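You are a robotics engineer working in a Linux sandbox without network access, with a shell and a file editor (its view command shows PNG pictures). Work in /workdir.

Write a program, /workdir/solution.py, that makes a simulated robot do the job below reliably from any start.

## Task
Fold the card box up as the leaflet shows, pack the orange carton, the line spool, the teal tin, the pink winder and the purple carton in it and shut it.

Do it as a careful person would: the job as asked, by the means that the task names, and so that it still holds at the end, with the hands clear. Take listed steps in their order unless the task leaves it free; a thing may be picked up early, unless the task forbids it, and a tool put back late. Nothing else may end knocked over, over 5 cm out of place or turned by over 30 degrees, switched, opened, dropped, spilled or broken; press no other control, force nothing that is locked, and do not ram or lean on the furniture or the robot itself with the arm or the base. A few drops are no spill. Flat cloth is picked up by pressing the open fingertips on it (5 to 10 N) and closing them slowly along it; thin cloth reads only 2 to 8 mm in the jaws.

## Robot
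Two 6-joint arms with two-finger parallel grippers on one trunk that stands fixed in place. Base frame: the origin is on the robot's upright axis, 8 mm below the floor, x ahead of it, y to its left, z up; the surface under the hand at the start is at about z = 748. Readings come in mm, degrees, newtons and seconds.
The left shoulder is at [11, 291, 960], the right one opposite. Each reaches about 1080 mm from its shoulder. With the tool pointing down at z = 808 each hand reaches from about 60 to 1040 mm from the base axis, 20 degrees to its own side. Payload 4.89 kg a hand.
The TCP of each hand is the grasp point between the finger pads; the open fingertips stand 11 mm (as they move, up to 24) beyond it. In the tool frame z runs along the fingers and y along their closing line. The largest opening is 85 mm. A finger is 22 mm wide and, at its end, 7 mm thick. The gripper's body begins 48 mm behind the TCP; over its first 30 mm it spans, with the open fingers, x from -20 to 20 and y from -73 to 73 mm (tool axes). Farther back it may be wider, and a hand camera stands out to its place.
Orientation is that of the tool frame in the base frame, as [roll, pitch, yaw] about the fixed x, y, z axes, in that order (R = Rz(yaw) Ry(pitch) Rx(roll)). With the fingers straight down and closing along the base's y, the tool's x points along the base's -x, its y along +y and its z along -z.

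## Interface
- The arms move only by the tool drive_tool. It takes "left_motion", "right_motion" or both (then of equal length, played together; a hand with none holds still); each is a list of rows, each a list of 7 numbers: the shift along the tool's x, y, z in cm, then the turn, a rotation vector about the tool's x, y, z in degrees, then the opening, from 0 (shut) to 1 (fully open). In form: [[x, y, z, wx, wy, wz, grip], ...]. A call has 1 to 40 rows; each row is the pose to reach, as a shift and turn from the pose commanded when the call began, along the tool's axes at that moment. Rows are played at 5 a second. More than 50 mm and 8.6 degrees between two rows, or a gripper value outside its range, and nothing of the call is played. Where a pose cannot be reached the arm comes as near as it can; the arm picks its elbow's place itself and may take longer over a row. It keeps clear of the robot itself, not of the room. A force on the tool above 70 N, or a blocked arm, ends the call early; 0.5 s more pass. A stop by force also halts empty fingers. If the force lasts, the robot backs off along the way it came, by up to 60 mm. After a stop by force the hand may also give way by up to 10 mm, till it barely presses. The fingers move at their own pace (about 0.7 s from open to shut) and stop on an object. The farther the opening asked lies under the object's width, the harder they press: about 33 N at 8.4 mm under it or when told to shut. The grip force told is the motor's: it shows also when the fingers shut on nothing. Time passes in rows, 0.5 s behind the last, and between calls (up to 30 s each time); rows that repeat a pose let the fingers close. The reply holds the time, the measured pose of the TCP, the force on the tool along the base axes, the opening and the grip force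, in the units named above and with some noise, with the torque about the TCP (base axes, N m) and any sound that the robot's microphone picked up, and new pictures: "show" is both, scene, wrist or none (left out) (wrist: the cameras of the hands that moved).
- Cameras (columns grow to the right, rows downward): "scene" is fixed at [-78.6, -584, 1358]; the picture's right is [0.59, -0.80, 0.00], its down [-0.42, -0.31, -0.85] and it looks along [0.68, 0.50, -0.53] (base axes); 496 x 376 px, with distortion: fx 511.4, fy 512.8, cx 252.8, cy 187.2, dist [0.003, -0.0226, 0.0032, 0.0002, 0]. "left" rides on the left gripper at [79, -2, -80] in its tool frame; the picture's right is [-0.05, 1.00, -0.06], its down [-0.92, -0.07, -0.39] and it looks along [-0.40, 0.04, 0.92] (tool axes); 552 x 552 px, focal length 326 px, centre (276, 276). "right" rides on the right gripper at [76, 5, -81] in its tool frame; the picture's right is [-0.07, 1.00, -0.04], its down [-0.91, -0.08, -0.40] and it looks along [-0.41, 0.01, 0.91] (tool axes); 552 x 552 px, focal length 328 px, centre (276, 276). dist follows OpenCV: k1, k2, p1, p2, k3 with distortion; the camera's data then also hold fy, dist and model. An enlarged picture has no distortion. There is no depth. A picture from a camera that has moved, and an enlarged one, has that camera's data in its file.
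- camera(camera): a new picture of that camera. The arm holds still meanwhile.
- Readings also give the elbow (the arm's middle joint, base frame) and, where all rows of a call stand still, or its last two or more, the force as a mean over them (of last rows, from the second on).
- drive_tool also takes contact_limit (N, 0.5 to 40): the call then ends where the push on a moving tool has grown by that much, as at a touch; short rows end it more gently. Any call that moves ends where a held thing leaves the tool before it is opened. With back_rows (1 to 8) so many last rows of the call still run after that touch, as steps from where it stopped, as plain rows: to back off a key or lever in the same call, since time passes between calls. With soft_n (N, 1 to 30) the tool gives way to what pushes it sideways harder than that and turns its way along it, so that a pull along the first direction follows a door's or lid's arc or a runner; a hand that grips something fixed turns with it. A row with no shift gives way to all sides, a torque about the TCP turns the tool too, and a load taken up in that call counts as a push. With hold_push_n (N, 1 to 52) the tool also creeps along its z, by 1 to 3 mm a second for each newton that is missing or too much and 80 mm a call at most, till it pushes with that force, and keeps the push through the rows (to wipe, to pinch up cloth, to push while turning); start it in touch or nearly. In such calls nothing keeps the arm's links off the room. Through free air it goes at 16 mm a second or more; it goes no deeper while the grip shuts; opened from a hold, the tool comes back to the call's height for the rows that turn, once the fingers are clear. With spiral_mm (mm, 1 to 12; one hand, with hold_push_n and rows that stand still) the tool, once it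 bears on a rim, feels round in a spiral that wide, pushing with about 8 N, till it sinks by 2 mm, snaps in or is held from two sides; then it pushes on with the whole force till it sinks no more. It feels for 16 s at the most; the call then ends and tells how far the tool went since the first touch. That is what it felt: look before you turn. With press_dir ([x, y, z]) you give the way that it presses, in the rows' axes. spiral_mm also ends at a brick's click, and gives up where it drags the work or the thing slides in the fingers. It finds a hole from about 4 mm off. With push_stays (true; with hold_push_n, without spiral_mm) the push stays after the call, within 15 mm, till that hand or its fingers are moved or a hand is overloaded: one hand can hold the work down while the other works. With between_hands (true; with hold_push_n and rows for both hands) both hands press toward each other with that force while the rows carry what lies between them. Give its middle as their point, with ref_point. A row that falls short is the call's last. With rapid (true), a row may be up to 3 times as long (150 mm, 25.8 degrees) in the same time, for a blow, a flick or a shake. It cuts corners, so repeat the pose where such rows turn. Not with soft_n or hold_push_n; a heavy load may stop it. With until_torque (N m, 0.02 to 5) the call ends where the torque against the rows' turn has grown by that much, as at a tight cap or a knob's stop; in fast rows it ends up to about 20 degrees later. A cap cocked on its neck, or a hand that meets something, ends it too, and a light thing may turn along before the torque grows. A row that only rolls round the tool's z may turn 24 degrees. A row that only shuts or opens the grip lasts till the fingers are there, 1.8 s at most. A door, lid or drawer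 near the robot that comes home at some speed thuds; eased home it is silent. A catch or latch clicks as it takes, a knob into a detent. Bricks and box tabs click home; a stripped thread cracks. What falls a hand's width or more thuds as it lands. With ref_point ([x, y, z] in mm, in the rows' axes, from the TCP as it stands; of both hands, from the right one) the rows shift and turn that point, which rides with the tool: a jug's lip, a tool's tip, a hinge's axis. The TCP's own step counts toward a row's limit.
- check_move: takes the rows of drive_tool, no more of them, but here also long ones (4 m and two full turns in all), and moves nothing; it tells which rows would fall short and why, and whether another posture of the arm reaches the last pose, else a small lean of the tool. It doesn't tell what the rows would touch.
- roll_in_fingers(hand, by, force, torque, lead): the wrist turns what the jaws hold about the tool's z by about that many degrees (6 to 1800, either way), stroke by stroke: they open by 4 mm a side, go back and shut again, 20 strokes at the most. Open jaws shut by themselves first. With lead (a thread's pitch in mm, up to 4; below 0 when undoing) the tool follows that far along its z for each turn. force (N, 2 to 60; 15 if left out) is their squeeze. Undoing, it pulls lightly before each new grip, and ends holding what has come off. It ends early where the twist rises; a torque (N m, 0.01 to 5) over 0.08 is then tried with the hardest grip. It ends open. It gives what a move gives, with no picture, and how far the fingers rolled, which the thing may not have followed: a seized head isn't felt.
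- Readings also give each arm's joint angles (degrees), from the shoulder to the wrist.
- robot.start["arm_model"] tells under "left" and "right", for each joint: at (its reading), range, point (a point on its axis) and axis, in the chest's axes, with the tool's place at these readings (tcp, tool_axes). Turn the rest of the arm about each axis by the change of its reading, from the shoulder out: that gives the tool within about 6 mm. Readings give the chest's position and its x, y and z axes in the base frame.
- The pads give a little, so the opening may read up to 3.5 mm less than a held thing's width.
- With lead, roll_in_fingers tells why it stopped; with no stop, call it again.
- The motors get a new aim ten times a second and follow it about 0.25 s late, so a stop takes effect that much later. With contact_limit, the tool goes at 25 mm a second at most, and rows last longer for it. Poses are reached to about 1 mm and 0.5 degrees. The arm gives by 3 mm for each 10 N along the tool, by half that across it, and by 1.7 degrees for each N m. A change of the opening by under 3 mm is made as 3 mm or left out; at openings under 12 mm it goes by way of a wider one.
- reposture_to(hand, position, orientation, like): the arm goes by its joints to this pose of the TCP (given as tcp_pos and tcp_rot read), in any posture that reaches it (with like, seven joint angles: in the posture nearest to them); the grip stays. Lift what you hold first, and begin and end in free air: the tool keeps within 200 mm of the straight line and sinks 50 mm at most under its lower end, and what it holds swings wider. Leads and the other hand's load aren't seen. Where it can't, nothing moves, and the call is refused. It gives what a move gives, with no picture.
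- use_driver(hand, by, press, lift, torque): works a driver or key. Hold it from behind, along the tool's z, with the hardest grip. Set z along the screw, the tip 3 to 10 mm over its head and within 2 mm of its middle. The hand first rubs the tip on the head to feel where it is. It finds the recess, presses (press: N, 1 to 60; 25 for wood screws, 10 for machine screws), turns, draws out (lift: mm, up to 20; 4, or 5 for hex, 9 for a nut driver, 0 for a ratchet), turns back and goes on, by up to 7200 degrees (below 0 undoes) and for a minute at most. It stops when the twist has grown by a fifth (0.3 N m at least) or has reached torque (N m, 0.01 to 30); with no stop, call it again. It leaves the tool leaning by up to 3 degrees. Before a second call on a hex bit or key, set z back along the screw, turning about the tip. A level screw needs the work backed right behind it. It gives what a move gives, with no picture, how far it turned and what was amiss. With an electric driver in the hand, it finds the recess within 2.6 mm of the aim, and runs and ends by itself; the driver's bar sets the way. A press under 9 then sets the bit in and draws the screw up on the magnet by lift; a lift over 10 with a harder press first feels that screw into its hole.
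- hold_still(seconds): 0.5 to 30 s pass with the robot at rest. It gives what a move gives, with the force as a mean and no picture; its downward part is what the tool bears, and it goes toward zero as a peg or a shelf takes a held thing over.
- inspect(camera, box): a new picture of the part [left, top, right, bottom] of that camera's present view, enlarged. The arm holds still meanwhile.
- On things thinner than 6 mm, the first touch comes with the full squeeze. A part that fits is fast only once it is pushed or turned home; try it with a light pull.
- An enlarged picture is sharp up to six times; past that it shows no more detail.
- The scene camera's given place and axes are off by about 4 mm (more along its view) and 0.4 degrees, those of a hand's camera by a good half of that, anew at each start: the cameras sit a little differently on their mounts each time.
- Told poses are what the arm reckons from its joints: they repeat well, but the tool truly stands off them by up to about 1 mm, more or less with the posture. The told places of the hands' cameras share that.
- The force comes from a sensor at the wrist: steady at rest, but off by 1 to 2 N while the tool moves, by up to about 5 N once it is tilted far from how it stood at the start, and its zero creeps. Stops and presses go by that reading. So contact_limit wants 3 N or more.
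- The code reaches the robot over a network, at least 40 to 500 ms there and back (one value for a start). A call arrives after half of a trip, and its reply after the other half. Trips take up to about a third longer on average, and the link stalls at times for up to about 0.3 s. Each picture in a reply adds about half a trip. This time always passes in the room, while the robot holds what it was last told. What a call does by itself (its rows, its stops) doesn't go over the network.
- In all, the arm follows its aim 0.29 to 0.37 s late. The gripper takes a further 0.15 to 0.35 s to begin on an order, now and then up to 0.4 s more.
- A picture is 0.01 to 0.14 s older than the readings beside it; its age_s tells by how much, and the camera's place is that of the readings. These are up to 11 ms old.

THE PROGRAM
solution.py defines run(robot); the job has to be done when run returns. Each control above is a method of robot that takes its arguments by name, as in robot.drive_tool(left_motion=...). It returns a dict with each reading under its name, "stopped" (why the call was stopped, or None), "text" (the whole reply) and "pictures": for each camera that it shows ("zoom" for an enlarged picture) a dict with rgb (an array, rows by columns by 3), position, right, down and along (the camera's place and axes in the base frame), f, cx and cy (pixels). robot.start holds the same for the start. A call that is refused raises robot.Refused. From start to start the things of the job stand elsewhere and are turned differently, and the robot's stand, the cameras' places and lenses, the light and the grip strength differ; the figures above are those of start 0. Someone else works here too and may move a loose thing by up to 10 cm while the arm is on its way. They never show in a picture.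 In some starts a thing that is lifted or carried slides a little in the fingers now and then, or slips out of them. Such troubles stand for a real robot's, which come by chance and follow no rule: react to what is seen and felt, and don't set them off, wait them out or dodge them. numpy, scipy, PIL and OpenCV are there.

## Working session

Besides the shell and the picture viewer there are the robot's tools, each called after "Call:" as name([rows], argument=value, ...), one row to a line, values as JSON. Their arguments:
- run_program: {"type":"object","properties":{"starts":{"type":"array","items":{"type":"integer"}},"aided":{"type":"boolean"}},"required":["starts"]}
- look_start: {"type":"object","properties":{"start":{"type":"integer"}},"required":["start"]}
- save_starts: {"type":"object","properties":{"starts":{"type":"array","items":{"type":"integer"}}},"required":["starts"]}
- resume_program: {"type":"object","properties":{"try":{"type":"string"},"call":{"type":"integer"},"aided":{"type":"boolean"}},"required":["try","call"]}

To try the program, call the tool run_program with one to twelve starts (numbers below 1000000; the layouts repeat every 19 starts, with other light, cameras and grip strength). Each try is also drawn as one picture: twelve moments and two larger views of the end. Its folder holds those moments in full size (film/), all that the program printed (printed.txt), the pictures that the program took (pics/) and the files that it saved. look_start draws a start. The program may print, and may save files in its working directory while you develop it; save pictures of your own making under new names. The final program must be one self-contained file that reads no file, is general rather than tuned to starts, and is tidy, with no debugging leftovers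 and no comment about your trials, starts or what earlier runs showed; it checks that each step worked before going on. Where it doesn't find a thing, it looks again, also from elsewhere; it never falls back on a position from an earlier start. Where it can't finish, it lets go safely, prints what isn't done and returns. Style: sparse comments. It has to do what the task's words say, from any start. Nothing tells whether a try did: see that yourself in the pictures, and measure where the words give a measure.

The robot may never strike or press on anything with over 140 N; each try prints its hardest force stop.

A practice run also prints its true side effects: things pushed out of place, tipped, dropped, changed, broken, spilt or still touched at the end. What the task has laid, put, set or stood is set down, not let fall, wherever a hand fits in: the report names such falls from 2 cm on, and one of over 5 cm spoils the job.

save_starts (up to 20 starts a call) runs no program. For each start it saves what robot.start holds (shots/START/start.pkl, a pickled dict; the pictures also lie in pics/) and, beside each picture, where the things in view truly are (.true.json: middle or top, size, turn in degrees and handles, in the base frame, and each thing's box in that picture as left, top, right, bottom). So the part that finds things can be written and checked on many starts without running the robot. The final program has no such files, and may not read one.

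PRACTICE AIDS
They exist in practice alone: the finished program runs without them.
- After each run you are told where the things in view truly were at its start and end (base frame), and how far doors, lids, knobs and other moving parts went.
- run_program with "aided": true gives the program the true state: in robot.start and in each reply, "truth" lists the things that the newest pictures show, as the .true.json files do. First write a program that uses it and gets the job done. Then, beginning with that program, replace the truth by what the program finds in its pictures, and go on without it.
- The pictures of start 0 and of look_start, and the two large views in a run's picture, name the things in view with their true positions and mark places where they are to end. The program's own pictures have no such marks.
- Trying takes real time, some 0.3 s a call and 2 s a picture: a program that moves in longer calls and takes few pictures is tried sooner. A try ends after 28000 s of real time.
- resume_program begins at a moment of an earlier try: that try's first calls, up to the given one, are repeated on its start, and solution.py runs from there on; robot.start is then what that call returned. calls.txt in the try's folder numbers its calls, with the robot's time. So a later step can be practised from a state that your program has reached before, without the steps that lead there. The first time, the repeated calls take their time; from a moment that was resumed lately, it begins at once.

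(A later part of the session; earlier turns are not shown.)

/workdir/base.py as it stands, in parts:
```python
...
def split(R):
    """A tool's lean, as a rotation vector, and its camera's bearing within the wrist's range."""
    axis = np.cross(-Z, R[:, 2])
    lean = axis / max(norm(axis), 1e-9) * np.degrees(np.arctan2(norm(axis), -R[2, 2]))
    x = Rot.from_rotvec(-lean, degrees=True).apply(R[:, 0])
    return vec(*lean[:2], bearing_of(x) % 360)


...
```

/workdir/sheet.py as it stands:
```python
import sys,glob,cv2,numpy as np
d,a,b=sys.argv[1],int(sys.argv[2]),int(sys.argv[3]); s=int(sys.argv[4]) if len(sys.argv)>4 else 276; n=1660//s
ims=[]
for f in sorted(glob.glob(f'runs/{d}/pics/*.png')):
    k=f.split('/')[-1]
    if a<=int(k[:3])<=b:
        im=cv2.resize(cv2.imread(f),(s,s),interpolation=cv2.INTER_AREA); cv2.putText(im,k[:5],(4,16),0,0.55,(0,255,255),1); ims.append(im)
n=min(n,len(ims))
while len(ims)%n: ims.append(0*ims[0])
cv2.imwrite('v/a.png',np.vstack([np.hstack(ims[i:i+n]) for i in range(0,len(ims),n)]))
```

View /workdir/v/a.png

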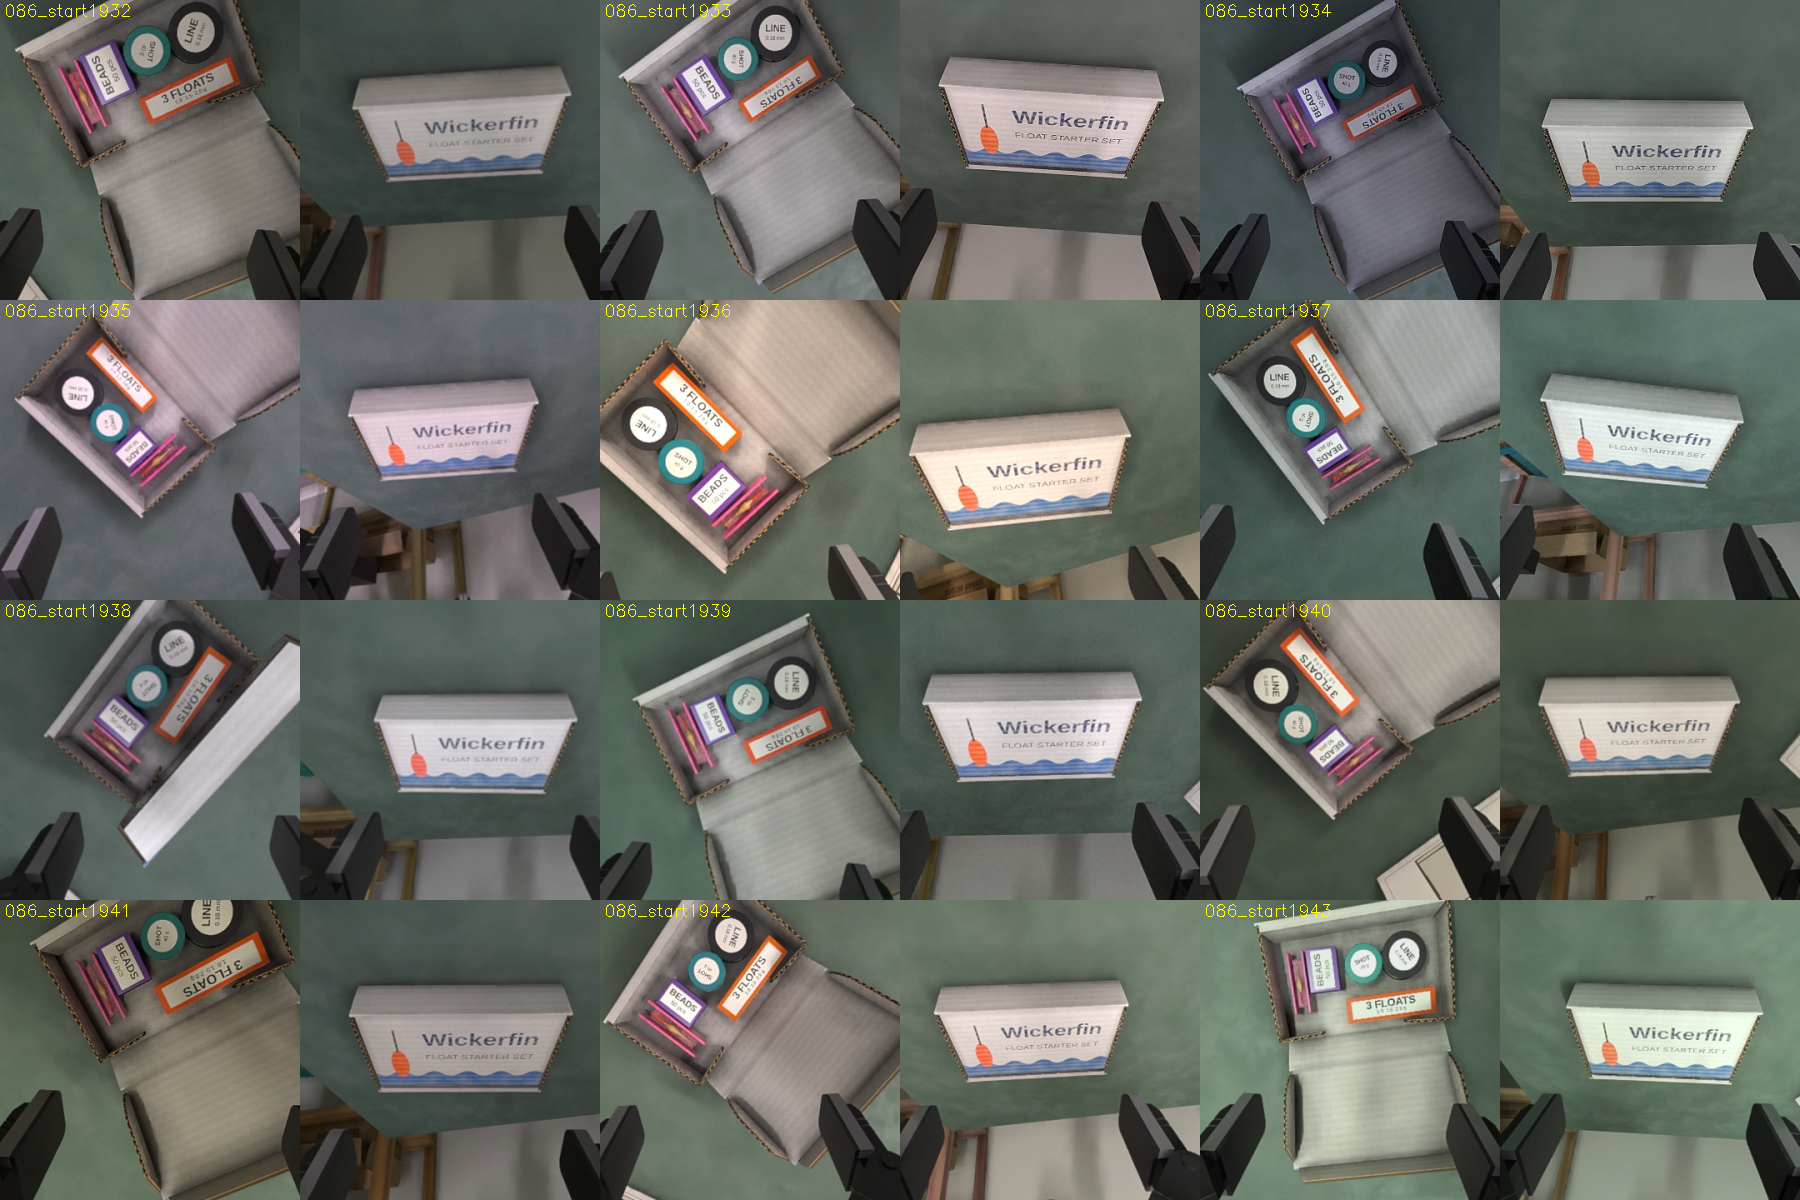

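```bash
cd /workdir && python3 - <<'E'
import glob,json
for s in (1933,1936):
    d=f'runs/086_start{s}'
    t=[float(l.split()[1]) for l in open(d+'/calls.txt')]
    print(s,' '.join('%d:%.1f'%(i+1,b-a) if (i+1)%10==0 else '%.1f'%(b-a) for i,(a,b) in enumerate(zip([0]+t,t))))
    print(' '.join(f.split('/')[-1][:5] for f in sorted(glob.glob(d+'/pics/*.png'))))
print(open(sorted(glob.glob(d+'/pics/*.json'))[20]).read()[:600])
E
python3 sheet.py 086_start1936 0 999 150
```

```text
1933 3.8 3.3 3.3 5.4 3.7 3.4 4.8 3.2 3.2 10:4.9 4.0 3.3 3.0 1.6 2.4 1.6 1.4 2.0 1.0 20:3.8 1.6 1.8 2.8 3.6 2.2 2.4 1.6 1.4 2.0 30:1.0 3.7 1.6 1.8 3.7 2.6 1.9 2.4 2.3 1.4 40:1.5 1.0 3.6 1.7 1.8 2.4 3.0 3.2 3.1 2.4 50:2.0 3.4 1.4 2.7 3.3 1.4 5.8 8.7 2.6 2.4 60:3.0 3.3 3.9 2.8 2.4 2.2 2.0 1.4 2.9 3.0 70:2.4 2.0 2.2 2.3 2.6 3.4 1.4 5.8 8.6 2.6 80:2.5 2.6 2.7 3.1 2.4 2.6 3.3 1.4 6.4 2.4 90:2.2 1.4 6.4 2.6 1.7 1.9 1.6 2.5 2.6 2.6 100:4.0 2.4 2.0 2.4 1.4 6.4 2.4 2.2 1.5 6.4 110:2.4 1.6 1.9 1.7 2.4 2.6 4.4 3.3 3.2 2.8 120:2.4 3.4 2.3 1.3 2.5 3.0 3.0 2.4 2.0 2.2 130:1.4 2.4 3.0 1.4 1.6 5.4 2.2 2.9 2.4 3.0 140:2.9 3.0 3.0 2.2 2.0 5.0 1.5 2.0 2.2 3.7 150:2.4 2.4 2.2 1.6 3.6 2.0 3.0 3.2 3.7 4.4 160:3.2 1.6 2.6 5.4 2.7 2.4 4.2 2.0 1.4 4.0 170:3.0 3.6 2.2 1.2 2.0 5.7 2.8 2.4 5.0 2.4 180:2.6 1.5 2.3 3.8 4.2 3.2 2.6 3.9 3.4 3.4 190:1.2 2.0 3.0 1.4 2.7 3.3 1.4 5.7 3.6 2.6 200:2.4 3.6 3.5 3.3 2.6 3.3 3.4 1.2 2.7 4.4 210:1.4 2.6 3.5 1.4 5.6 3.6 2.6 2.4 3.4 2.6 220:3.3 2.6 2.5 2.9 2.7 2.8 2.4 4.4 3.0 2.0 230:1.4 2.2 2.0 4.7 2.8 2.4 5.0 2.0 1.4 3.0 240:3.4 3.7 2.0 2.4 2.4 1.5 4.4 1.1 4.0 1.6 250:1.8 2.8 3.6 2.2 2.4 2.2 1.5 4.1 1.2 3.7 260:1.6 1.8 3.0 3.6 2.8 2.1 2.4 2.3 1.4 4.9 270:1.1 3.6 1.8 1.8 3.0 3.7 2.4 2.4 1.6 3.2 280:3.7 2.5 2.4 1.6 1.5 2.9 1.2 3.7 1.6 1.8 290:3.0 3.7 2.1 2.4 1.6 1.4 4.9 1.2 3.8 1.6 300:1.8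 2.9 3.5 2.6 2.5 3.4 2.0 1.4 2.6 3.2 310:3.0 2.8 1.8 4.2 3.2 3.0 3.4 1.6 2.6 2.2 320:2.4 2.0 2.1 2.4 1.8 3.4 1.6 2.4 2.0 2.6 330:2.6 5.3
000_l 000_r 000_s 001_l 001_r 002_l 002_r 004_l 004_r 005_l 005_r 016_r 019_l 024_l 033_r 039_r 048_l 053_l 062_r 082_r 091_r 109_l 129_r 149_l 158_r 176_r 196_r 201_r 209_r 228_r 247_r 266_r 267_r 278_r 285_r 287_l 292_l 293_l 298_l 299_l 303_l 305_l 310_l 312_r 316_r 317_r 323_r 328_r 329_r 333_r 334_r 340_r 341_r 345_r 346_r 351_r 359_r 382_l
1936 3.7 3.0 3.1 5.4 3.9 3.3 4.2 3.2 3.1 10:4.5 5.7 4.2 2.3 2.1 2.4 1.5 1.4 1.6 1.0 20:3.6 1.7 1.8 2.3 4.6 1.5 2.3 2.2 1.3 1.6 30:0.9 3.6 1.6 1.7 2.7 4.2 2.7 2.3 2.7 3.2 40:1.3 2.6 1.2 1.9 4.4 2.3 3.6 2.7 4.2 4.1 50:2.8 2.3 2.6 3.1 1.4 2.5 1.1 2.0 4.4 2.3 60:3.6 2.7 4.0 4.1 2.7 2.4 2.5 2.5 1.3 2.6 70:3.3 1.3 5.8 8.6 3.5 3.0 2.7 4.7 4.2 2.4 80:1.4 2.4 1.5 1.3 1.3 1.0 3.7 1.6 1.7 2.1 90:4.0 4.1 3.0 2.7 2.3 1.8 1.9 1.3 2.7 3.2 100:2.5 2.4 2.5 3.0 1.4 2.6 3.4 1.3 5.7 8.7 110:2.5 2.3 2.6 2.5 3.8 2.4 2.6 3.1 1.4 6.4 120:2.3 2.1 1.4 6.3 2.3 1.6 1.7 1.5 2.4 2.5 130:5.4 4.7 2.4 1.9 3.2 1.3 6.4 2.3 2.2 1.3 140:6.3 2.4 1.5 1.7 1.5 2.4 2.5 2.5 3.2 2.7 150:3.4 3.4 1.9 1.3 4.8 3.3 2.3 2.5 3.0 1.3 160:2.4 2.9 1.3 2.2 5.4 2.7 2.0 2.3 2.9 5.2 170:4.5 3.0 2.1 2.5 5.0 1.6 1.9 2.2 3.5 2.4 180:2.3 2.0 1.3 1.5 1.8 3.7 4.0 2.6 4.3 4.5 190:3.0 4.3 4.1 2.8 3.6 2.3 4.1 2.1 1.4 1.9 200:4.3 2.2 1.1 2.8 5.6 2.5 2.4 4.9 2.5 2.3 210:1.3 2.4 3.7 5.0 3.1 4.0 4.6 3.3 3.4 1.1 220:2.6 3.7 1.4 2.5 3.3 1.4 5.5 3.7 2.5 2.3 230:3.6 3.4 3.1 3.9 4.3 3.4 1.1 2.9 4.4 1.4 240:2.6 3.4 1.3 5.5 3.7 2.5 2.3 4.2 2.5 3.2 250:4.9 3.4 2.9 3.7 2.6 2.7 4.3 3.0 2.1 1.3 260:2.2 3.3 6.6 2.7 2.4 4.9 2.1 1.4 2.5 4.3 270:2.3 1.9 2.3 1.6 1.3 3.1 1.1 3.9 1.5 1.7 280:2.8 3.5 2.7 2.1 2.4 1.5 2.1 4.8 1.0 3.7 290:1.6 1.7 2.5 3.9 2.1 2.4 1.5 1.3 5.0 1.1 300:3.6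 1.6 1.7 2.5 3.3 2.3 2.3 1.6 2.7 4.3 310:2.3 2.6 2.3 1.6 1.3 7.1 1.1 3.4 1.6 1.7 320:3.0 3.6 2.4 1.1 1.5 3.2 3.4 4.7 1.9 2.4 330:1.5 1.3 4.8 1.1 3.9 1.5 1.8 4.7 4.9 3.3 340:2.7 2.4 3.3 2.0 1.3 5.0 4.0 2.7 1.7 4.0 350:3.1 3.0 3.3 1.5 3.4 2.2 2.3 1.9 1.9 2.4 360:1.7 4.2 1.5 2.4 1.9 2.6 2.5 4.7
000_l 000_r 000_s 001_l 001_r 002_l 002_r 004_l 004_r 005_l 005_r 016_r 019_l 025_l 034_r 039_r 047_r 066_r 084_r 103_r 106_l 111_l 119_r 128_l 146_l 165_r 184_l 192_l 209_r 230_r 233_r 242_l 260_r 279_r 298_r 299_r 310_r 317_r 319_l 324_l 325_l 330_l 332_r 336_r 337_r 343_r 344_r 348_r 349_r 354_r 359_r 362_l 366_l 367_l 372_l 377_l 380_r 384_r 385_r 390_r 399_l 421_l
{"position": [719.6, 527.7, 918.2], "right": [0.9888, -0.118, 0.0912], "down": [-0.1442, -0.9121, 0.3836], "along": [0.0379, -0.3925, -0.919], "f": 364.0, "cx": 276.0, "cy": 276.0, "age_s": 0.04}
```

View /workdir/v/a.png

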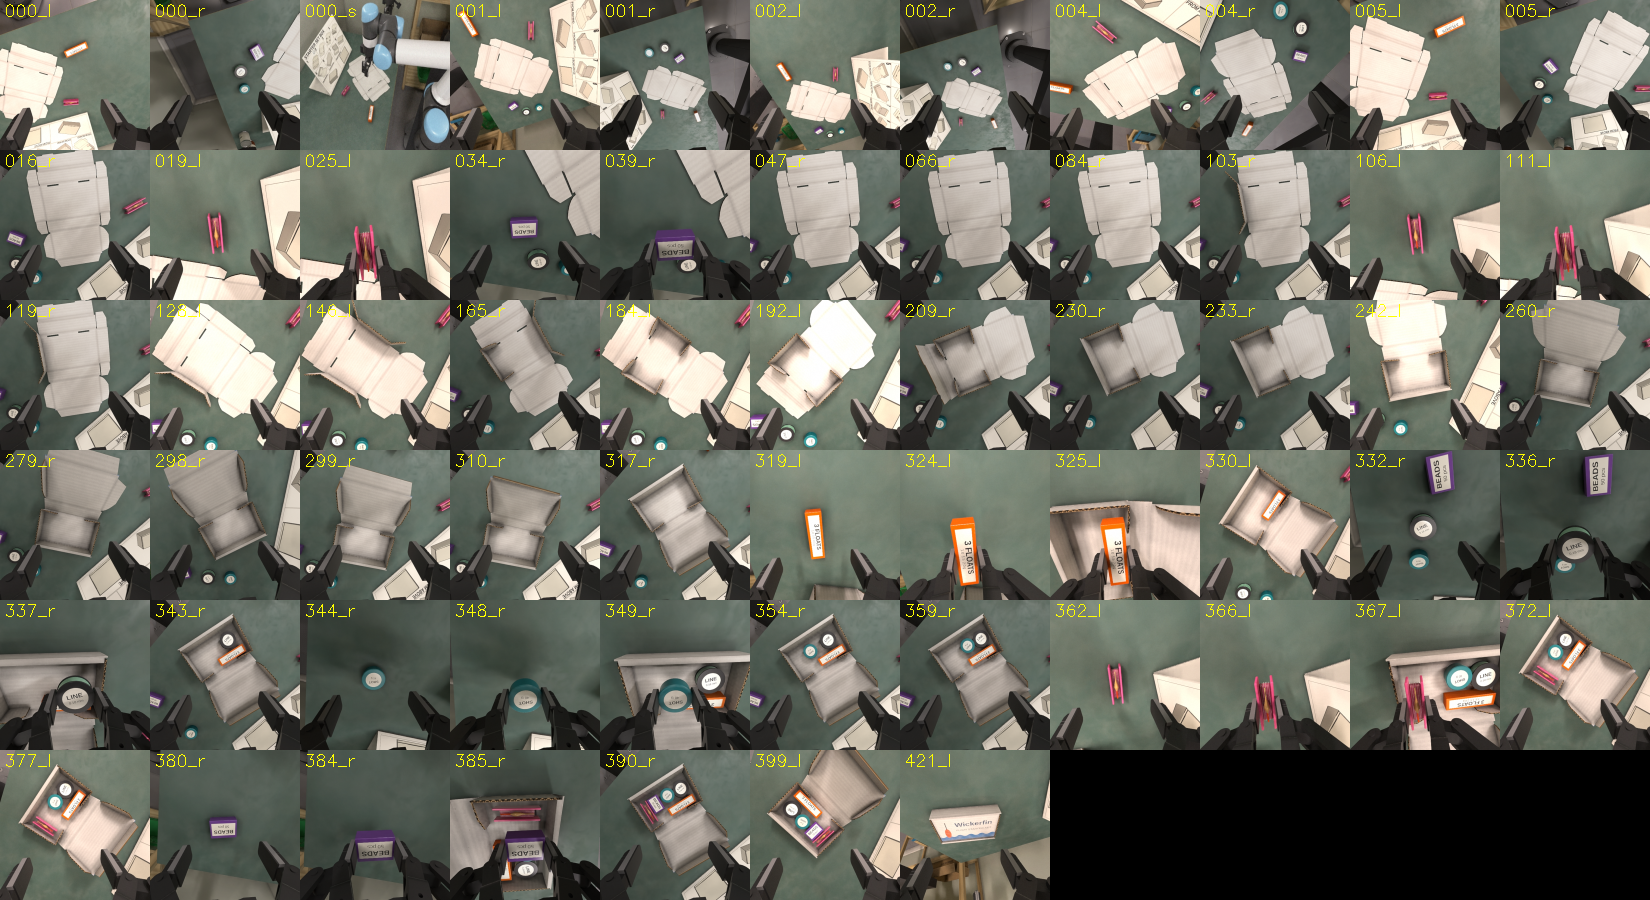

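```bash
cd /workdir && ./mk 'MAXMISS=9' && python3 sheet.py 086_start1933 0 999 150
```

```text
(no output)
```

View /workdir/v/a.png

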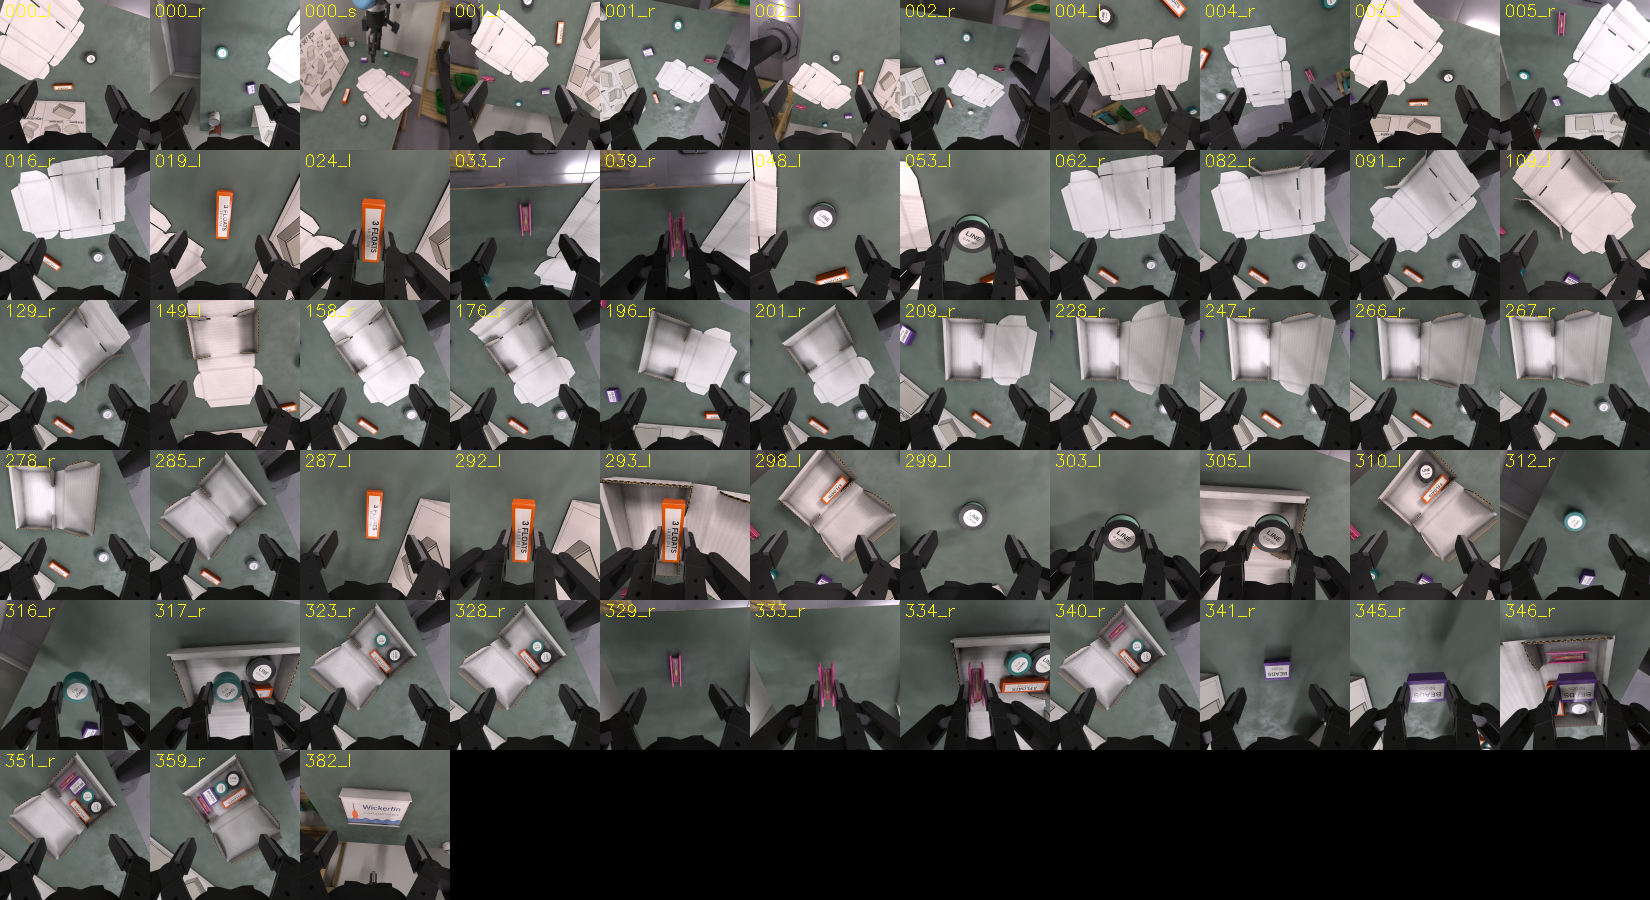

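Call:
run_program(starts=[1933,1936,1938], aided=true)

```text
start 1933: the program ran to its end; ended at 912 s after 331 calls; force stops 0; side effects: none; picture: runs/087_start1933/film.png
truly, at the start (base frame, mm): card box middle [521.0, -92.0, 745.0], turned -125.0 degrees; orange carton middle [771.0, -11.0, 753.0], turned -83.0 degrees; card box inside top [522.0, -93.0, 747.0], turned -125.0 degrees; line spool middle [620.0, 101.0, 753.0], turned 28.0 degrees; teal tin middle [598.0, -460.0, 753.0], turned -15.0 degrees; pink winder middle [417.0, -277.0, 753.0], turned -101.0 degrees; purple carton middle [761.0, -344.0, 754.0], turned 10.0 degrees; card box right lid wing middle [589.0, -263.0, 745.0], turned to 0.0 degrees (shut 90.0, open 0.0); card box left front ear middle [519.0, 44.0, 745.0], turned to 0.0 degrees (shut 90.0, open 0.0); card box left side middle [584.0, -1.0, 745.0], turned to 0.0 degrees (shut 90.0, open 0.0); card box left back ear middle [648.0, -46.0, 745.0], turned to 0.0 degrees (shut 90.0, open 0.0); card box front wall middle [457.0, -47.0, 745.0], turned to -0.0 degrees (shut 90.0, open 0.0); card box wall top middle [438.0, -34.0, 745.0], turned to -0.0 degrees (shut 90.0, open 0.0); card box right back ear middle [521.0, -227.0, 745.0], turned to 0.0 degrees (shut 90.0, open 0.0); card box inner wall middle [420.0, -22.0, 745.0], turned to -0.0 degrees (shut 90.0, open 0.0); card box lid flap middle [701.0, -218.0, 745.0], turned to 0.0 degrees (shut 90.0, open 0.0)
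truly, at the end (base frame, mm): card box middle [588.0, -198.0, 745.0], turned -10.0 degrees; card box wall top middle [578.0, -253.0, 784.0], turned to 89.0 degrees (shut 90.0, open 0.0); card box front wall middle [577.0, -257.0, 765.0], turned to 89.2 degrees (shut 90.0, open 0.0); card box inner wall middle [579.0, -250.0, 765.0], turned to 90.0 degrees (shut 90.0, open 0.0); card box lid flap middle [580.0, -245.0, 768.0], turned to 85.4 degrees (shut 90.0, open 0.0); card box lid middle [589.0, -191.0, 783.0], turned to 93.8 degrees (shut 90.0, open 0.0); card box right lid wing middle [674.0, -209.0, 769.0], turned to 93.8 degrees (shut 90.0, open 0.0); card box right side middle [677.0, -214.0, 765.0], turned to 91.9 degrees (shut 90.0, open 0.0); card box left lid wing middle [504.0, -178.0, 769.0], turned to 92.8 degrees (shut 90.0, open 0.0); card box left side middle [498.0, -182.0, 765.0], turned to 89.8 degrees (shut 90.0, open 0.0); card box back wall middle [599.0, -139.0, 765.0], turned to 86.7 degrees (shut 90.0, open 0.0); primer tin middle [942.0, -524.0, 768.0], turned -56.0 degrees
truly, parts that move: card box right lid wing turns from 90 (shut) to 0 (open) degrees: 0 at the start, 0 to 164.2 on the way, 93.8 at the end; card box left front ear turns from 90 (shut) to 0 (open) degrees: 0 at the start, -69.7 to 171.9 on the way, 89.5 at the end; card box left side turns from 90 (shut) to 0 (open) degrees: 0 at the start, 0 to 157.6 on the way, 89.8 at the end; card box left back ear turns from 90 (shut) to 0 (open) degrees: 0 at the start, -69.6 to 170.4 on the way, 89.2 at the end; card box front wall turns from 90 (shut) to 0 (open) degrees: -0 at the start, -0 to 91.8 on the way, 89.2 at the end; card box wall top turns from 90 (shut) to 0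 (open) degrees: -0 at the start, -0 to 97 on the way, 89 at the end; card box right back ear turns from 90 (shut) to 0 (open) degrees: 0 at the start, -70.8 to 170.9 on the way, 89.4 at the end; card box inner wall turns from 90 (shut) to 0 (open) degrees: -0 at the start, -0 to 103.1 on the way, 90 at the end
finished
t=912 BW=86 FW=89 IW=90 LBE=89 LFE=89 LLW=92 LS=89 LID=93 LF=85 RBE=89 RFE=89 RLW=93 RS=91 WT=89

start 1936: the program ran to its end; ended at 909 s after 321 calls; force stops 0; side effects: none; picture: runs/087_start1936/film.png
truly, at the start (base frame, mm): card box middle [567.0, 210.0, 749.0], turned -114.0 degrees; orange carton middle [447.0, 422.0, 758.0], turned -70.0 degrees; card box inside top [568.0, 209.0, 751.0], turned -114.0 degrees; line spool middle [652.0, -66.0, 756.0], turned 136.0 degrees; teal tin middle [731.0, -46.0, 757.0], turned -56.0 degrees; pink winder middle [698.0, 383.0, 758.0], turned 177.0 degrees; purple carton middle [579.0, -12.0, 758.0], turned -146.0 degrees; card box right lid wing middle [666.0, 55.0, 749.0], turned to 0.0 degrees (shut 90.0, open 0.0); card box left front ear middle [539.0, 343.0, 749.0], turned to 0.0 degrees (shut 90.0, open 0.0); card box right back ear middle [593.0, 78.0, 749.0], turned to 0.0 degrees (shut 90.0, open 0.0); card box inner wall middle [455.0, 259.0, 749.0], turned to 0.0 degrees (shut 90.0, open 0.0); card box wall top middle [475.0, 250.0, 749.0], turned to -0.0 degrees (shut 90.0, open 0.0); card box front wall middle [495.0, 241.0, 749.0], turned to -0.0 degrees (shut 90.0, open 0.0); card box left side middle [611.0, 311.0, 749.0], turned to 0.0 degrees (shut 90.0, open 0.0); card box right side middle [522.0, 109.0, 749.0], turned to 0.0 degrees (shut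 90.0, open 0.0); card box left back ear middle [682.0, 279.0, 749.0], turned to 0.0 degrees (shut 90.0, open 0.0)
truly, at the end (base frame, mm): card box middle [606.0, 112.0, 749.0], turned -10.0 degrees; card box wall top middle [596.0, 57.0, 788.0], turned to 87.2 degrees (shut 90.0, open 0.0); card box front wall middle [596.0, 54.0, 768.0], turned to 89.2 degrees (shut 90.0, open 0.0); card box inner wall middle [597.0, 61.0, 769.0], turned to 91.7 degrees (shut 90.0, open 0.0); card box lid flap middle [598.0, 65.0, 771.0], turned to 85.3 degrees (shut 90.0, open 0.0); card box lid middle [607.0, 119.0, 787.0], turned to 93.9 degrees (shut 90.0, open 0.0); card box right side middle [695.0, 96.0, 768.0], turned to 92.0 degrees (shut 90.0, open 0.0); card box left side middle [516.0, 129.0, 768.0], turned to 90.0 degrees (shut 90.0, open 0.0); card box back wall middle [617.0, 172.0, 768.0], turned to 86.7 degrees (shut 90.0, open 0.0); card box leaflet middle [916.0, 277.0, 880.0], turned -79.0 degrees
truly, parts that move: card box right lid wing turns from 90 (shut) to 0 (open) degrees: 0 at the start, 0 to 163.9 on the way, 93.3 at the end; card box left front ear turns from 90 (shut) to 0 (open) degrees: 0 at the start, -72.1 to 168.7 on the way, 89.5 at the end; card box right back ear turns from 90 (shut) to 0 (open) degrees: 0 at the start, -67.8 to 170.4 on the way, 89.4 at the end; card box inner wall turns from 90 (shut) to 0 (open) degrees: 0 at the start, 0 to 105.8 on the way, 91.7 at the end; card box wall top turns from 90 (shut) to 0 (open) degrees: -0 at the start, -0 to 97.1 on the way, 87.2 at the end; card box front wall turns from 90 (shut) to 0 (open) degrees: -0 at the start, -0 to 91.7 on the way, 89.2 at the end; card box left side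 turns from 90 (shut) to 0 (open) degrees: 0 at the start, 0 to 158.4 on the way, 90 at the end; card box right side turns from 90 (shut) to 0 (open) degrees: 0 at the start, 0 to 157.1 on the way, 92 at the end
finished
t=909 BW=86 FW=89 IW=91 LBE=89 LFE=89 LLW=91 LS=90 LID=93 LF=85 RBE=89 RFE=89 RLW=93 RS=92 WT=87

start 1938: the program ran to its end; ended at 1080 s after 374 calls; force stops 0; side effects: none; picture: runs/087_start1938/film.png
truly, at the start (base frame, mm): card box middle [528.0, -104.0, 749.0], turned -115.0 degrees; orange carton middle [741.0, 33.0, 758.0], turned -52.0 degrees; card box inside top [529.0, -104.0, 751.0], turned -115.0 degrees; line spool middle [491.0, -358.0, 756.0], turned 98.0 degrees; teal tin middle [441.0, -260.0, 758.0], turned -56.0 degrees; pink winder middle [697.0, -350.0, 757.0], turned 174.0 degrees; purple carton middle [472.0, 95.0, 757.0], turned 112.0 degrees; card box left side middle [574.0, -3.0, 749.0], turned to 0.0 degrees (shut 90.0, open 0.0); card box left front ear middle [501.0, 30.0, 749.0], turned to 0.0 degrees (shut 90.0, open 0.0); card box right lid wing middle [626.0, -259.0, 749.0], turned to 0.0 degrees (shut 90.0, open 0.0); card box right back ear middle [552.0, -236.0, 749.0], turned to 0.0 degrees (shut 90.0, open 0.0); card box left back ear middle [644.0, -35.0, 749.0], turned to 0.0 degrees (shut 90.0, open 0.0); card box front wall middle [456.0, -71.0, 749.0], turned to -0.0 degrees (shut 90.0, open 0.0); card box wall top middle [436.0, -62.0, 749.0], turned to -0.0 degrees (shut 90.0, open 0.0); card box right side middle [482.0, -204.0, 749.0], turned to 0.0 degrees (shut 90.0, open 0.0); card box inner wall middle [416.0, -53.0, 749.0], turned to 0.0 degrees (shut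 90.0, open 0.0)
truly, at the end (base frame, mm): card box wall top middle [571.0, -258.0, 787.0], turned to 88.8 degrees (shut 90.0, open 0.0); card box front wall middle [571.0, -261.0, 768.0], turned to 89.2 degrees (shut 90.0, open 0.0); card box inner wall middle [572.0, -254.0, 769.0], turned to 90.1 degrees (shut 90.0, open 0.0); card box lid flap middle [573.0, -249.0, 772.0], turned to 85.5 degrees (shut 90.0, open 0.0); card box lid middle [583.0, -195.0, 787.0], turned to 93.7 degrees (shut 90.0, open 0.0); card box right side middle [671.0, -219.0, 768.0], turned to 92.0 degrees (shut 90.0, open 0.0); card box left side middle [491.0, -186.0, 768.0], turned to 89.9 degrees (shut 90.0, open 0.0); card box back wall middle [592.0, -143.0, 768.0], turned to 86.7 degrees (shut 90.0, open 0.0); primer tin middle [940.0, -443.0, 772.0], turned -94.0 degrees
truly, parts that move: card box left side turns from 90 (shut) to 0 (open) degrees: 0 at the start, 0 to 157.9 on the way, 89.9 at the end; card box left front ear turns from 90 (shut) to 0 (open) degrees: 0 at the start, -70.6 to 169.5 on the way, 89.5 at the end; card box right lid wing turns from 90 (shut) to 0 (open) degrees: 0 at the start, 0 to 164.7 on the way, 94.2 at the end; card box right back ear turns from 90 (shut) to 0 (open) degrees: 0 at the start, -71.8 to 167.7 on the way, 89.4 at the end; card box left back ear turns from 90 (shut) to 0 (open) degrees: 0 at the start, -70.6 to 167.7 on the way, 89.2 at the end; card box front wall turns from 90 (shut) to 0 (open) degrees: -0 at the start, -0 to 91.8 on the way, 89.2 at the end; card box wall top turns from 90 (shut) to 0 (open) degrees: -0 at the start, -0 to 96.8 on the way, 88.8 at the end; card box right side turns from 90 (shut) to 0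 (open) degrees: 0 at the start, 0 to 158.3 on the way, 92 at the end
Setback: nothing is in the fingers.
Setback: the lid does not stay shut.
finished
t=1080 BW=86 FW=89 IW=90 LBE=89 LFE=89 LLW=92 LS=89 LID=93 LF=85 RBE=89 RFE=89 RLW=94 RS=92 WT=88
```

```bash
cd /workdir && ./mk final && md5sum solution.py old/v86/solution.py && wc -l solution.py && python3 -c "import ast;ast.parse(open('solution.py').read());print('ok')" && grep -nE "open\(|truth|pickle|imwrite|\.save\(|np\.load|import " solution.py; grep -n "print(" solution.py; grep -n "#" solution.py | head -60
```

```text
6c4950ae564967abe5ca341cb9994055  solution.py
6c4950ae564967abe5ca341cb9994055  old/v86/solution.py
1516 solution.py
ok
2:from collections import namedtuple
3:from itertools import product
5:import cv2
6:import numpy as np
7:from scipy.optimize import least_squares
8:from scipy.spatial.transform import Rotation as Rot
1060:                print(f"Setback: {complaint}.")
1514:            print(f"Stopped: {trouble}. Not done: {', '.join(name for name, *_ in steps[done:])}.")
1516:    print("The box is folded, packed and shut.")
696:        # Far to the side the wrist keeps inboard of the camera, as furniture stands beside the table.
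1000:            # Each new try keeps the fingers a little farther from the walls.
1185:            # The fingers rise on the way, to lift the ear over the slot in the floor.
1353:            # The ears and the lid's wings and flap need a strip along each wall.
1440:        # Seen from behind, a lid that stands ajar hides the front wall.
```

```bash
cd /workdir && ls runs | tail -20; for d in runs/086_*; do echo "== $d"; cat $d/printed.txt | tail -8; done
```

```text
081_start1926
082_start1926
083_start1926
084_start1926
085_start1926
086_start1932
086_start1933
086_start1934
086_start1935
086_start1936
086_start1937
086_start1938
086_start1939
086_start1940
086_start1941
086_start1942
086_start1943
087_start1933
087_start1936
087_start1938
== runs/086_start1932
The box is folded, packed and shut.
== runs/086_start1933
Setback: stopped in row 5 (right hand): the force on the tool passed its limit at 70 N (the readings are from after the stop); the commanded pose is now the measured one.
The box is folded, packed and shut.
== runs/086_start1934
The box is folded, packed and shut.
== runs/086_start1935
The box is folded, packed and shut.
== runs/086_start1936
Setback: stopped in row 3 (left hand): the force on the tool passed its limit at 70 N (the readings are from after the stop); the commanded pose is now the measured one.
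Setback: stopped in row 3 (left hand): the force on the tool passed its limit at 70 N (the readings are from after the stop); the commanded pose is now the measured one.
The box is folded, packed and shut.
== runs/086_start1937
The box is folded, packed and shut.
== runs/086_start1938
Setback: the lid does not come down.
The box is folded, packed and shut.
== runs/086_start1939
The box is folded, packed and shut.
== runs/086_start1940
The box is folded, packed and shut.
== runs/086_start1941
The box is folded, packed and shut.
== runs/086_start1942
The box is folded, packed and shut.
== runs/086_start1943
Setback: nothing is in the fingers.
Setback: stopped in row 7 (left hand): the held thing left the tool; the commanded pose is now the measured one.
The box is folded, packed and shut.
```

Call:
run_program(starts=[1944,1945,1946,1947,1948,1949,1950,1951,1952,1953,1954,1955])

```text
start 1944: the program ran to its end; ended at 919 s after 325 calls; force stops 0; side effects: none; picture: runs/088_start1944/film.png
truly, at the start (base frame, mm): card box middle [381.0, 2.0, 746.0], turned -87.0 degrees; orange carton middle [667.0, -99.0, 756.0], turned 48.0 degrees; card box inside top [383.0, 2.0, 748.0], turned -87.0 degrees; line spool middle [554.0, 270.0, 754.0], turned 32.0 degrees; teal tin middle [629.0, -186.0, 755.0], turned -124.0 degrees; pink winder middle [387.0, -260.0, 755.0], turned -25.0 degrees; purple carton middle [322.0, -229.0, 756.0], turned -61.0 degrees; card box left lid wing middle [529.0, 111.0, 746.0], turned to 0.0 degrees (shut 90.0, open 0.0); card box left back ear middle [452.0, 116.0, 746.0], turned to 0.0 degrees (shut 90.0, open 0.0); card box lid middle [532.0, 10.0, 746.0], turned to -0.0 degrees (shut 90.0, open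 0.0); card box lid flap middle [601.0, 14.0, 746.0], turned to 0.0 degrees (shut 90.0, open 0.0); card box left side middle [375.0, 113.0, 746.0], turned to 0.0 degrees (shut 90.0, open 0.0); card box back wall middle [459.0, 6.0, 746.0], turned to -0.0 degrees (shut 90.0, open 0.0); primer tin middle [879.0, -309.0, 772.0], turned -89.0 degrees; card box left front ear middle [296.0, 108.0, 746.0], turned to 0.0 degrees (shut 90.0, open 0.0); card box right lid wing middle [540.0, -90.0, 746.0], turned to 0.0 degrees (shut 90.0, open 0.0)
truly, at the end (base frame, mm): card box middle [464.0, -77.0, 746.0], turned -10.0 degrees; card box inside top [464.0, -75.0, 748.0], turned -10.0 degrees; card box wall top middle [454.0, -132.0, 785.0], turned to 89.4 degrees (shut 90.0, open 0.0); card box front wall middle [453.0, -135.0, 766.0], turned to 89.2 degrees (shut 90.0, open 0.0); card box inner wall middle [454.0, -128.0, 766.0], turned to 89.6 degrees (shut 90.0, open 0.0); card box lid flap middle [455.0, -124.0, 768.0], turned to 85.3 degrees (shut 90.0, open 0.0); card box lid middle [465.0, -70.0, 784.0], turned to 93.9 degrees (shut 90.0, open 0.0); card box right side middle [553.0, -93.0, 766.0], turned to 92.0 degrees (shut 90.0, open 0.0); card box left lid wing middle [380.0, -56.0, 770.0], turned to 92.5 degrees (shut 90.0, open 0.0); card box left side middle [374.0, -60.0, 766.0], turned to 89.7 degrees (shut 90.0, open 0.0); card box back wall middle [475.0, -18.0, 766.0], turned to 86.7 degrees (shut 90.0, open 0.0)
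truly, parts that move: card box left lid wing turns from 90 (shut) to 0 (open) degrees: 0 at the start, 0 to 162.2 on the way, 92.5 at the end; card box left back ear turns from 90 (shut) to 0 (open) degrees: 0 at the start, -72.4 to 168.2 on the way, 89.2 at the end; card box lid turns from 90 (shut) to 0 (open) degrees: -0 at the start, -0 to 93.9 on the way, 93.9 at the end; card box lid flap turns from 90 (shut) to 0 (open) degrees: 0 at the start, 0 to 127.5 on the way, 85.3 at the end; card box left side turns from 90 (shut) to 0 (open) degrees: 0 at the start, 0 to 158.5 on the way, 89.7 at the end; card box back wall turns from 90 (shut) to 0 (open) degrees: -0 at the start, -0.1 to 91.7 on the way, 86.7 at the end; card box left front ear turns from 90 (shut) to 0 (open) degrees: 0 at the start, -72.4 to 168.5 on the way, 89.5 at the end; card box right lid wing turns from 90 (shut) to 0 (open) degrees: 0 at the start, 0 to 163.8 on the way, 93.5 at the end
Setback: stopped in row 5 (right hand): the held thing left the tool; the commanded pose is now the measured one.
The box is folded, packed and shut.

start 1945: the program ran to its end; ended at 1039 s after 340 calls; force stops 0; side effects: none; picture: runs/088_start1945/film.png
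truly, at the start (base frame, mm): card box middle [790.0, 29.0, 738.0], turned -63.0 degrees; orange carton middle [685.0, -252.0, 746.0], turned -99.0 degrees; card box inside top [792.0, 30.0, 739.0], turned -63.0 degrees; line spool middle [748.0, -161.0, 745.0], turned -39.0 degrees; teal tin middle [717.0, 291.0, 746.0], turned -31.0 degrees; pink winder middle [854.0, 273.0, 746.0], turned -115.0 degrees; purple carton middle [850.0, -132.0, 747.0], turned 174.0 degrees; card box right front ear middle [770.0, -105.0, 738.0], turned to 0.0 degrees (shut 90.0, open 0.0); card box inner wall middle [681.0, -26.0, 738.0], turned to 0.0 degrees (shut 90.0, open 0.0); card box wall top middle [701.0, -17.0, 738.0], turned to -0.0 degrees (shut 90.0, open 0.0); card box right side middle [840.0, -70.0, 738.0], turned to 0.0 degrees (shut 90.0, open 0.0); card box front wall middle [720.0, -6.0, 738.0], turned to -0.0 degrees (shut 90.0, open 0.0); card box left side middle [740.0, 128.0, 738.0], turned to 0.0 degrees (shut 90.0, open 0.0); card box left back ear middle [810.0, 162.0, 738.0], turned to 0.0 degrees (shut 90.0, open 0.0); card box left front ear middle [670.0, 92.0, 738.0], turned to 0.0 degrees (shut 90.0, open 0.0); card box left lid wing middle [882.0, 188.0, 738.0], turned to 0.0 degrees (shut 90.0, open 0.0)
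truly, at the end (base frame, mm): card box wall top middle [707.0, -130.0, 776.0], turned to 87.2 degrees (shut 90.0, open 0.0); card box front wall middle [706.0, -133.0, 757.0], turned to 89.2 degrees (shut 90.0, open 0.0); card box inner wall middle [708.0, -126.0, 758.0], turned to 91.7 degrees (shut 90.0, open 0.0); card box lid flap middle [708.0, -122.0, 761.0], turned to 85.6 degrees (shut 90.0, open 0.0); card box lid middle [718.0, -68.0, 776.0], turned to 93.6 degrees (shut 90.0, open 0.0); card box right lid wing middle [803.0, -85.0, 762.0], turned to 92.6 degrees (shut 90.0, open 0.0); card box right side middle [806.0, -91.0, 757.0], turned to 92.0 degrees (shut 90.0, open 0.0); card box left side middle [627.0, -58.0, 757.0], turned to 89.7 degrees (shut 90.0, open 0.0); card box back wall middle [728.0, -15.0, 757.0], turned to 86.7 degrees (shut 90.0, open 0.0)
truly, parts that move: card box right front ear turns from 90 (shut) to 0 (open) degrees: 0 at the start, -70.1 to 169.5 on the way, 89.5 at the end; card box inner wall turns from 90 (shut) to 0 (open) degrees: 0 at the start, 0 to 104.9 on the way, 91.7 at the end; card box wall top turns from 90 (shut) to 0 (open) degrees: -0 at the start, -0 to 97.1 on the way, 87.2 at the end; card box right side turns from 90 (shut) to 0 (open) degrees: 0 at the start, 0 to 157.8 on the way, 92 at the end; card box front wall turns from 90 (shut) to 0 (open) degrees: -0 at the start, -0 to 91.7 on the way, 89.2 at the end; card box left side turns from 90 (shut) to 0 (open) degrees: 0 at the start, 0 to 156.2 on the way, 89.7 at the end; card box left back ear turns from 90 (shut) to 0 (open) degrees: 0 at the start, -65.1 to 167 on the way, 89.2 at the end; card box left front ear turns from 90 (shut) to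 0 (open) degrees: 0 at the start, -65.2 to 168.1 on the way, 89.5 at the end
The box is folded, packed and shut.

start 1946: the program ran to its end; ended at 894 s after 318 calls; force stops 0; side effects: none; picture: runs/088_start1946/film.png
truly, at the start (base frame, mm): card box middle [622.0, 53.0, 751.0], turned -74.0 degrees; orange carton middle [733.0, 290.0, 760.0], turned -93.0 degrees; card box inside top [624.0, 53.0, 753.0], turned -74.0 degrees; line spool middle [655.0, 252.0, 758.0], turned 112.0 degrees; teal tin middle [659.0, -215.0, 760.0], turned -138.0 degrees; pink winder middle [789.0, -164.0, 759.0], turned -94.0 degrees; purple carton middle [795.0, -263.0, 760.0], turned -27.0 degrees; card box left side middle [592.0, 159.0, 751.0], turned to 0.0 degrees (shut 90.0, open 0.0); card box left back ear middle [666.0, 180.0, 751.0], turned to 0.0 degrees (shut 90.0, open 0.0); card box left front ear middle [516.0, 137.0, 751.0], turned to 0.0 degrees (shut 90.0, open 0.0); card box left lid wing middle [742.0, 192.0, 751.0], turned to 0.0 degrees (shut 90.0, open 0.0); card box back wall middle [698.0, 74.0, 751.0], turned to -0.0 degrees (shut 90.0, open 0.0); card box front wall middle [547.0, 31.0, 751.0], turned to -0.0 degrees (shut 90.0, open 0.0); card box wall top middle [526.0, 25.0, 751.0], turned to -0.0 degrees (shut 90.0, open 0.0); card box inner wall middle [505.0, 19.0, 751.0], turned to 0.0 degrees (shut 90.0, open 0.0); card box lid middle [768.0, 95.0, 751.0], turned to -0.0 degrees (shut 90.0, open 0.0)
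truly, at the end (base frame, mm): card box wall top middle [636.0, -69.0, 789.0], turned to 88.1 degrees (shut 90.0, open 0.0); card box front wall middle [636.0, -72.0, 770.0], turned to 89.2 degrees (shut 90.0, open 0.0); card box inner wall middle [637.0, -65.0, 771.0], turned to 90.8 degrees (shut 90.0, open 0.0); card box lid flap middle [638.0, -61.0, 773.0], turned to 85.3 degrees (shut 90.0, open 0.0); card box lid middle [647.0, -7.0, 789.0], turned to 93.9 degrees (shut 90.0, open 0.0); card box right side middle [736.0, -30.0, 770.0], turned to 92.0 degrees (shut 90.0, open 0.0); card box left side middle [556.0, 2.0, 770.0], turned to 90.2 degrees (shut 90.0, open 0.0); card box back wall middle [657.0, 45.0, 770.0], turned to 86.7 degrees (shut 90.0, open 0.0)
truly, parts that move: card box left side turns from 90 (shut) to 0 (open) degrees: 0 at the start, 0 to 157.9 on the way, 90.2 at the end; card box left back ear turns from 90 (shut) to 0 (open) degrees: 0 at the start, -70.4 to 166 on the way, 89.3 at the end; card box left front ear turns from 90 (shut) to 0 (open) degrees: 0 at the start, -70.5 to 166.9 on the way, 89.5 at the end; card box left lid wing turns from 90 (shut) to 0 (open) degrees: 0 at the start, 0 to 162.1 on the way, 91.9 at the end; card box back wall turns from 90 (shut) to 0 (open) degrees: -0 at the start, -0.1 to 91.2 on the way, 86.7 at the end; card box front wall turns from 90 (shut) to 0 (open) degrees: -0 at the start, -0 to 91.7 on the way, 89.2 at the end; card box wall top turns from 90 (shut) to 0 (open) degrees: -0 at the start, -0 to 97.4 on the way, 88.1 at the end; card box inner wall turns from 90 (shut) to 0 (open) degrees: 0 at the start, 0 to 105 on the way, 90.8 at the end
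The box is folded, packed and shut.

start 1947: the program ran to its end; ended at 907 s after 334 calls; force stops 0; side effects: none; picture: runs/088_start1947/film.png
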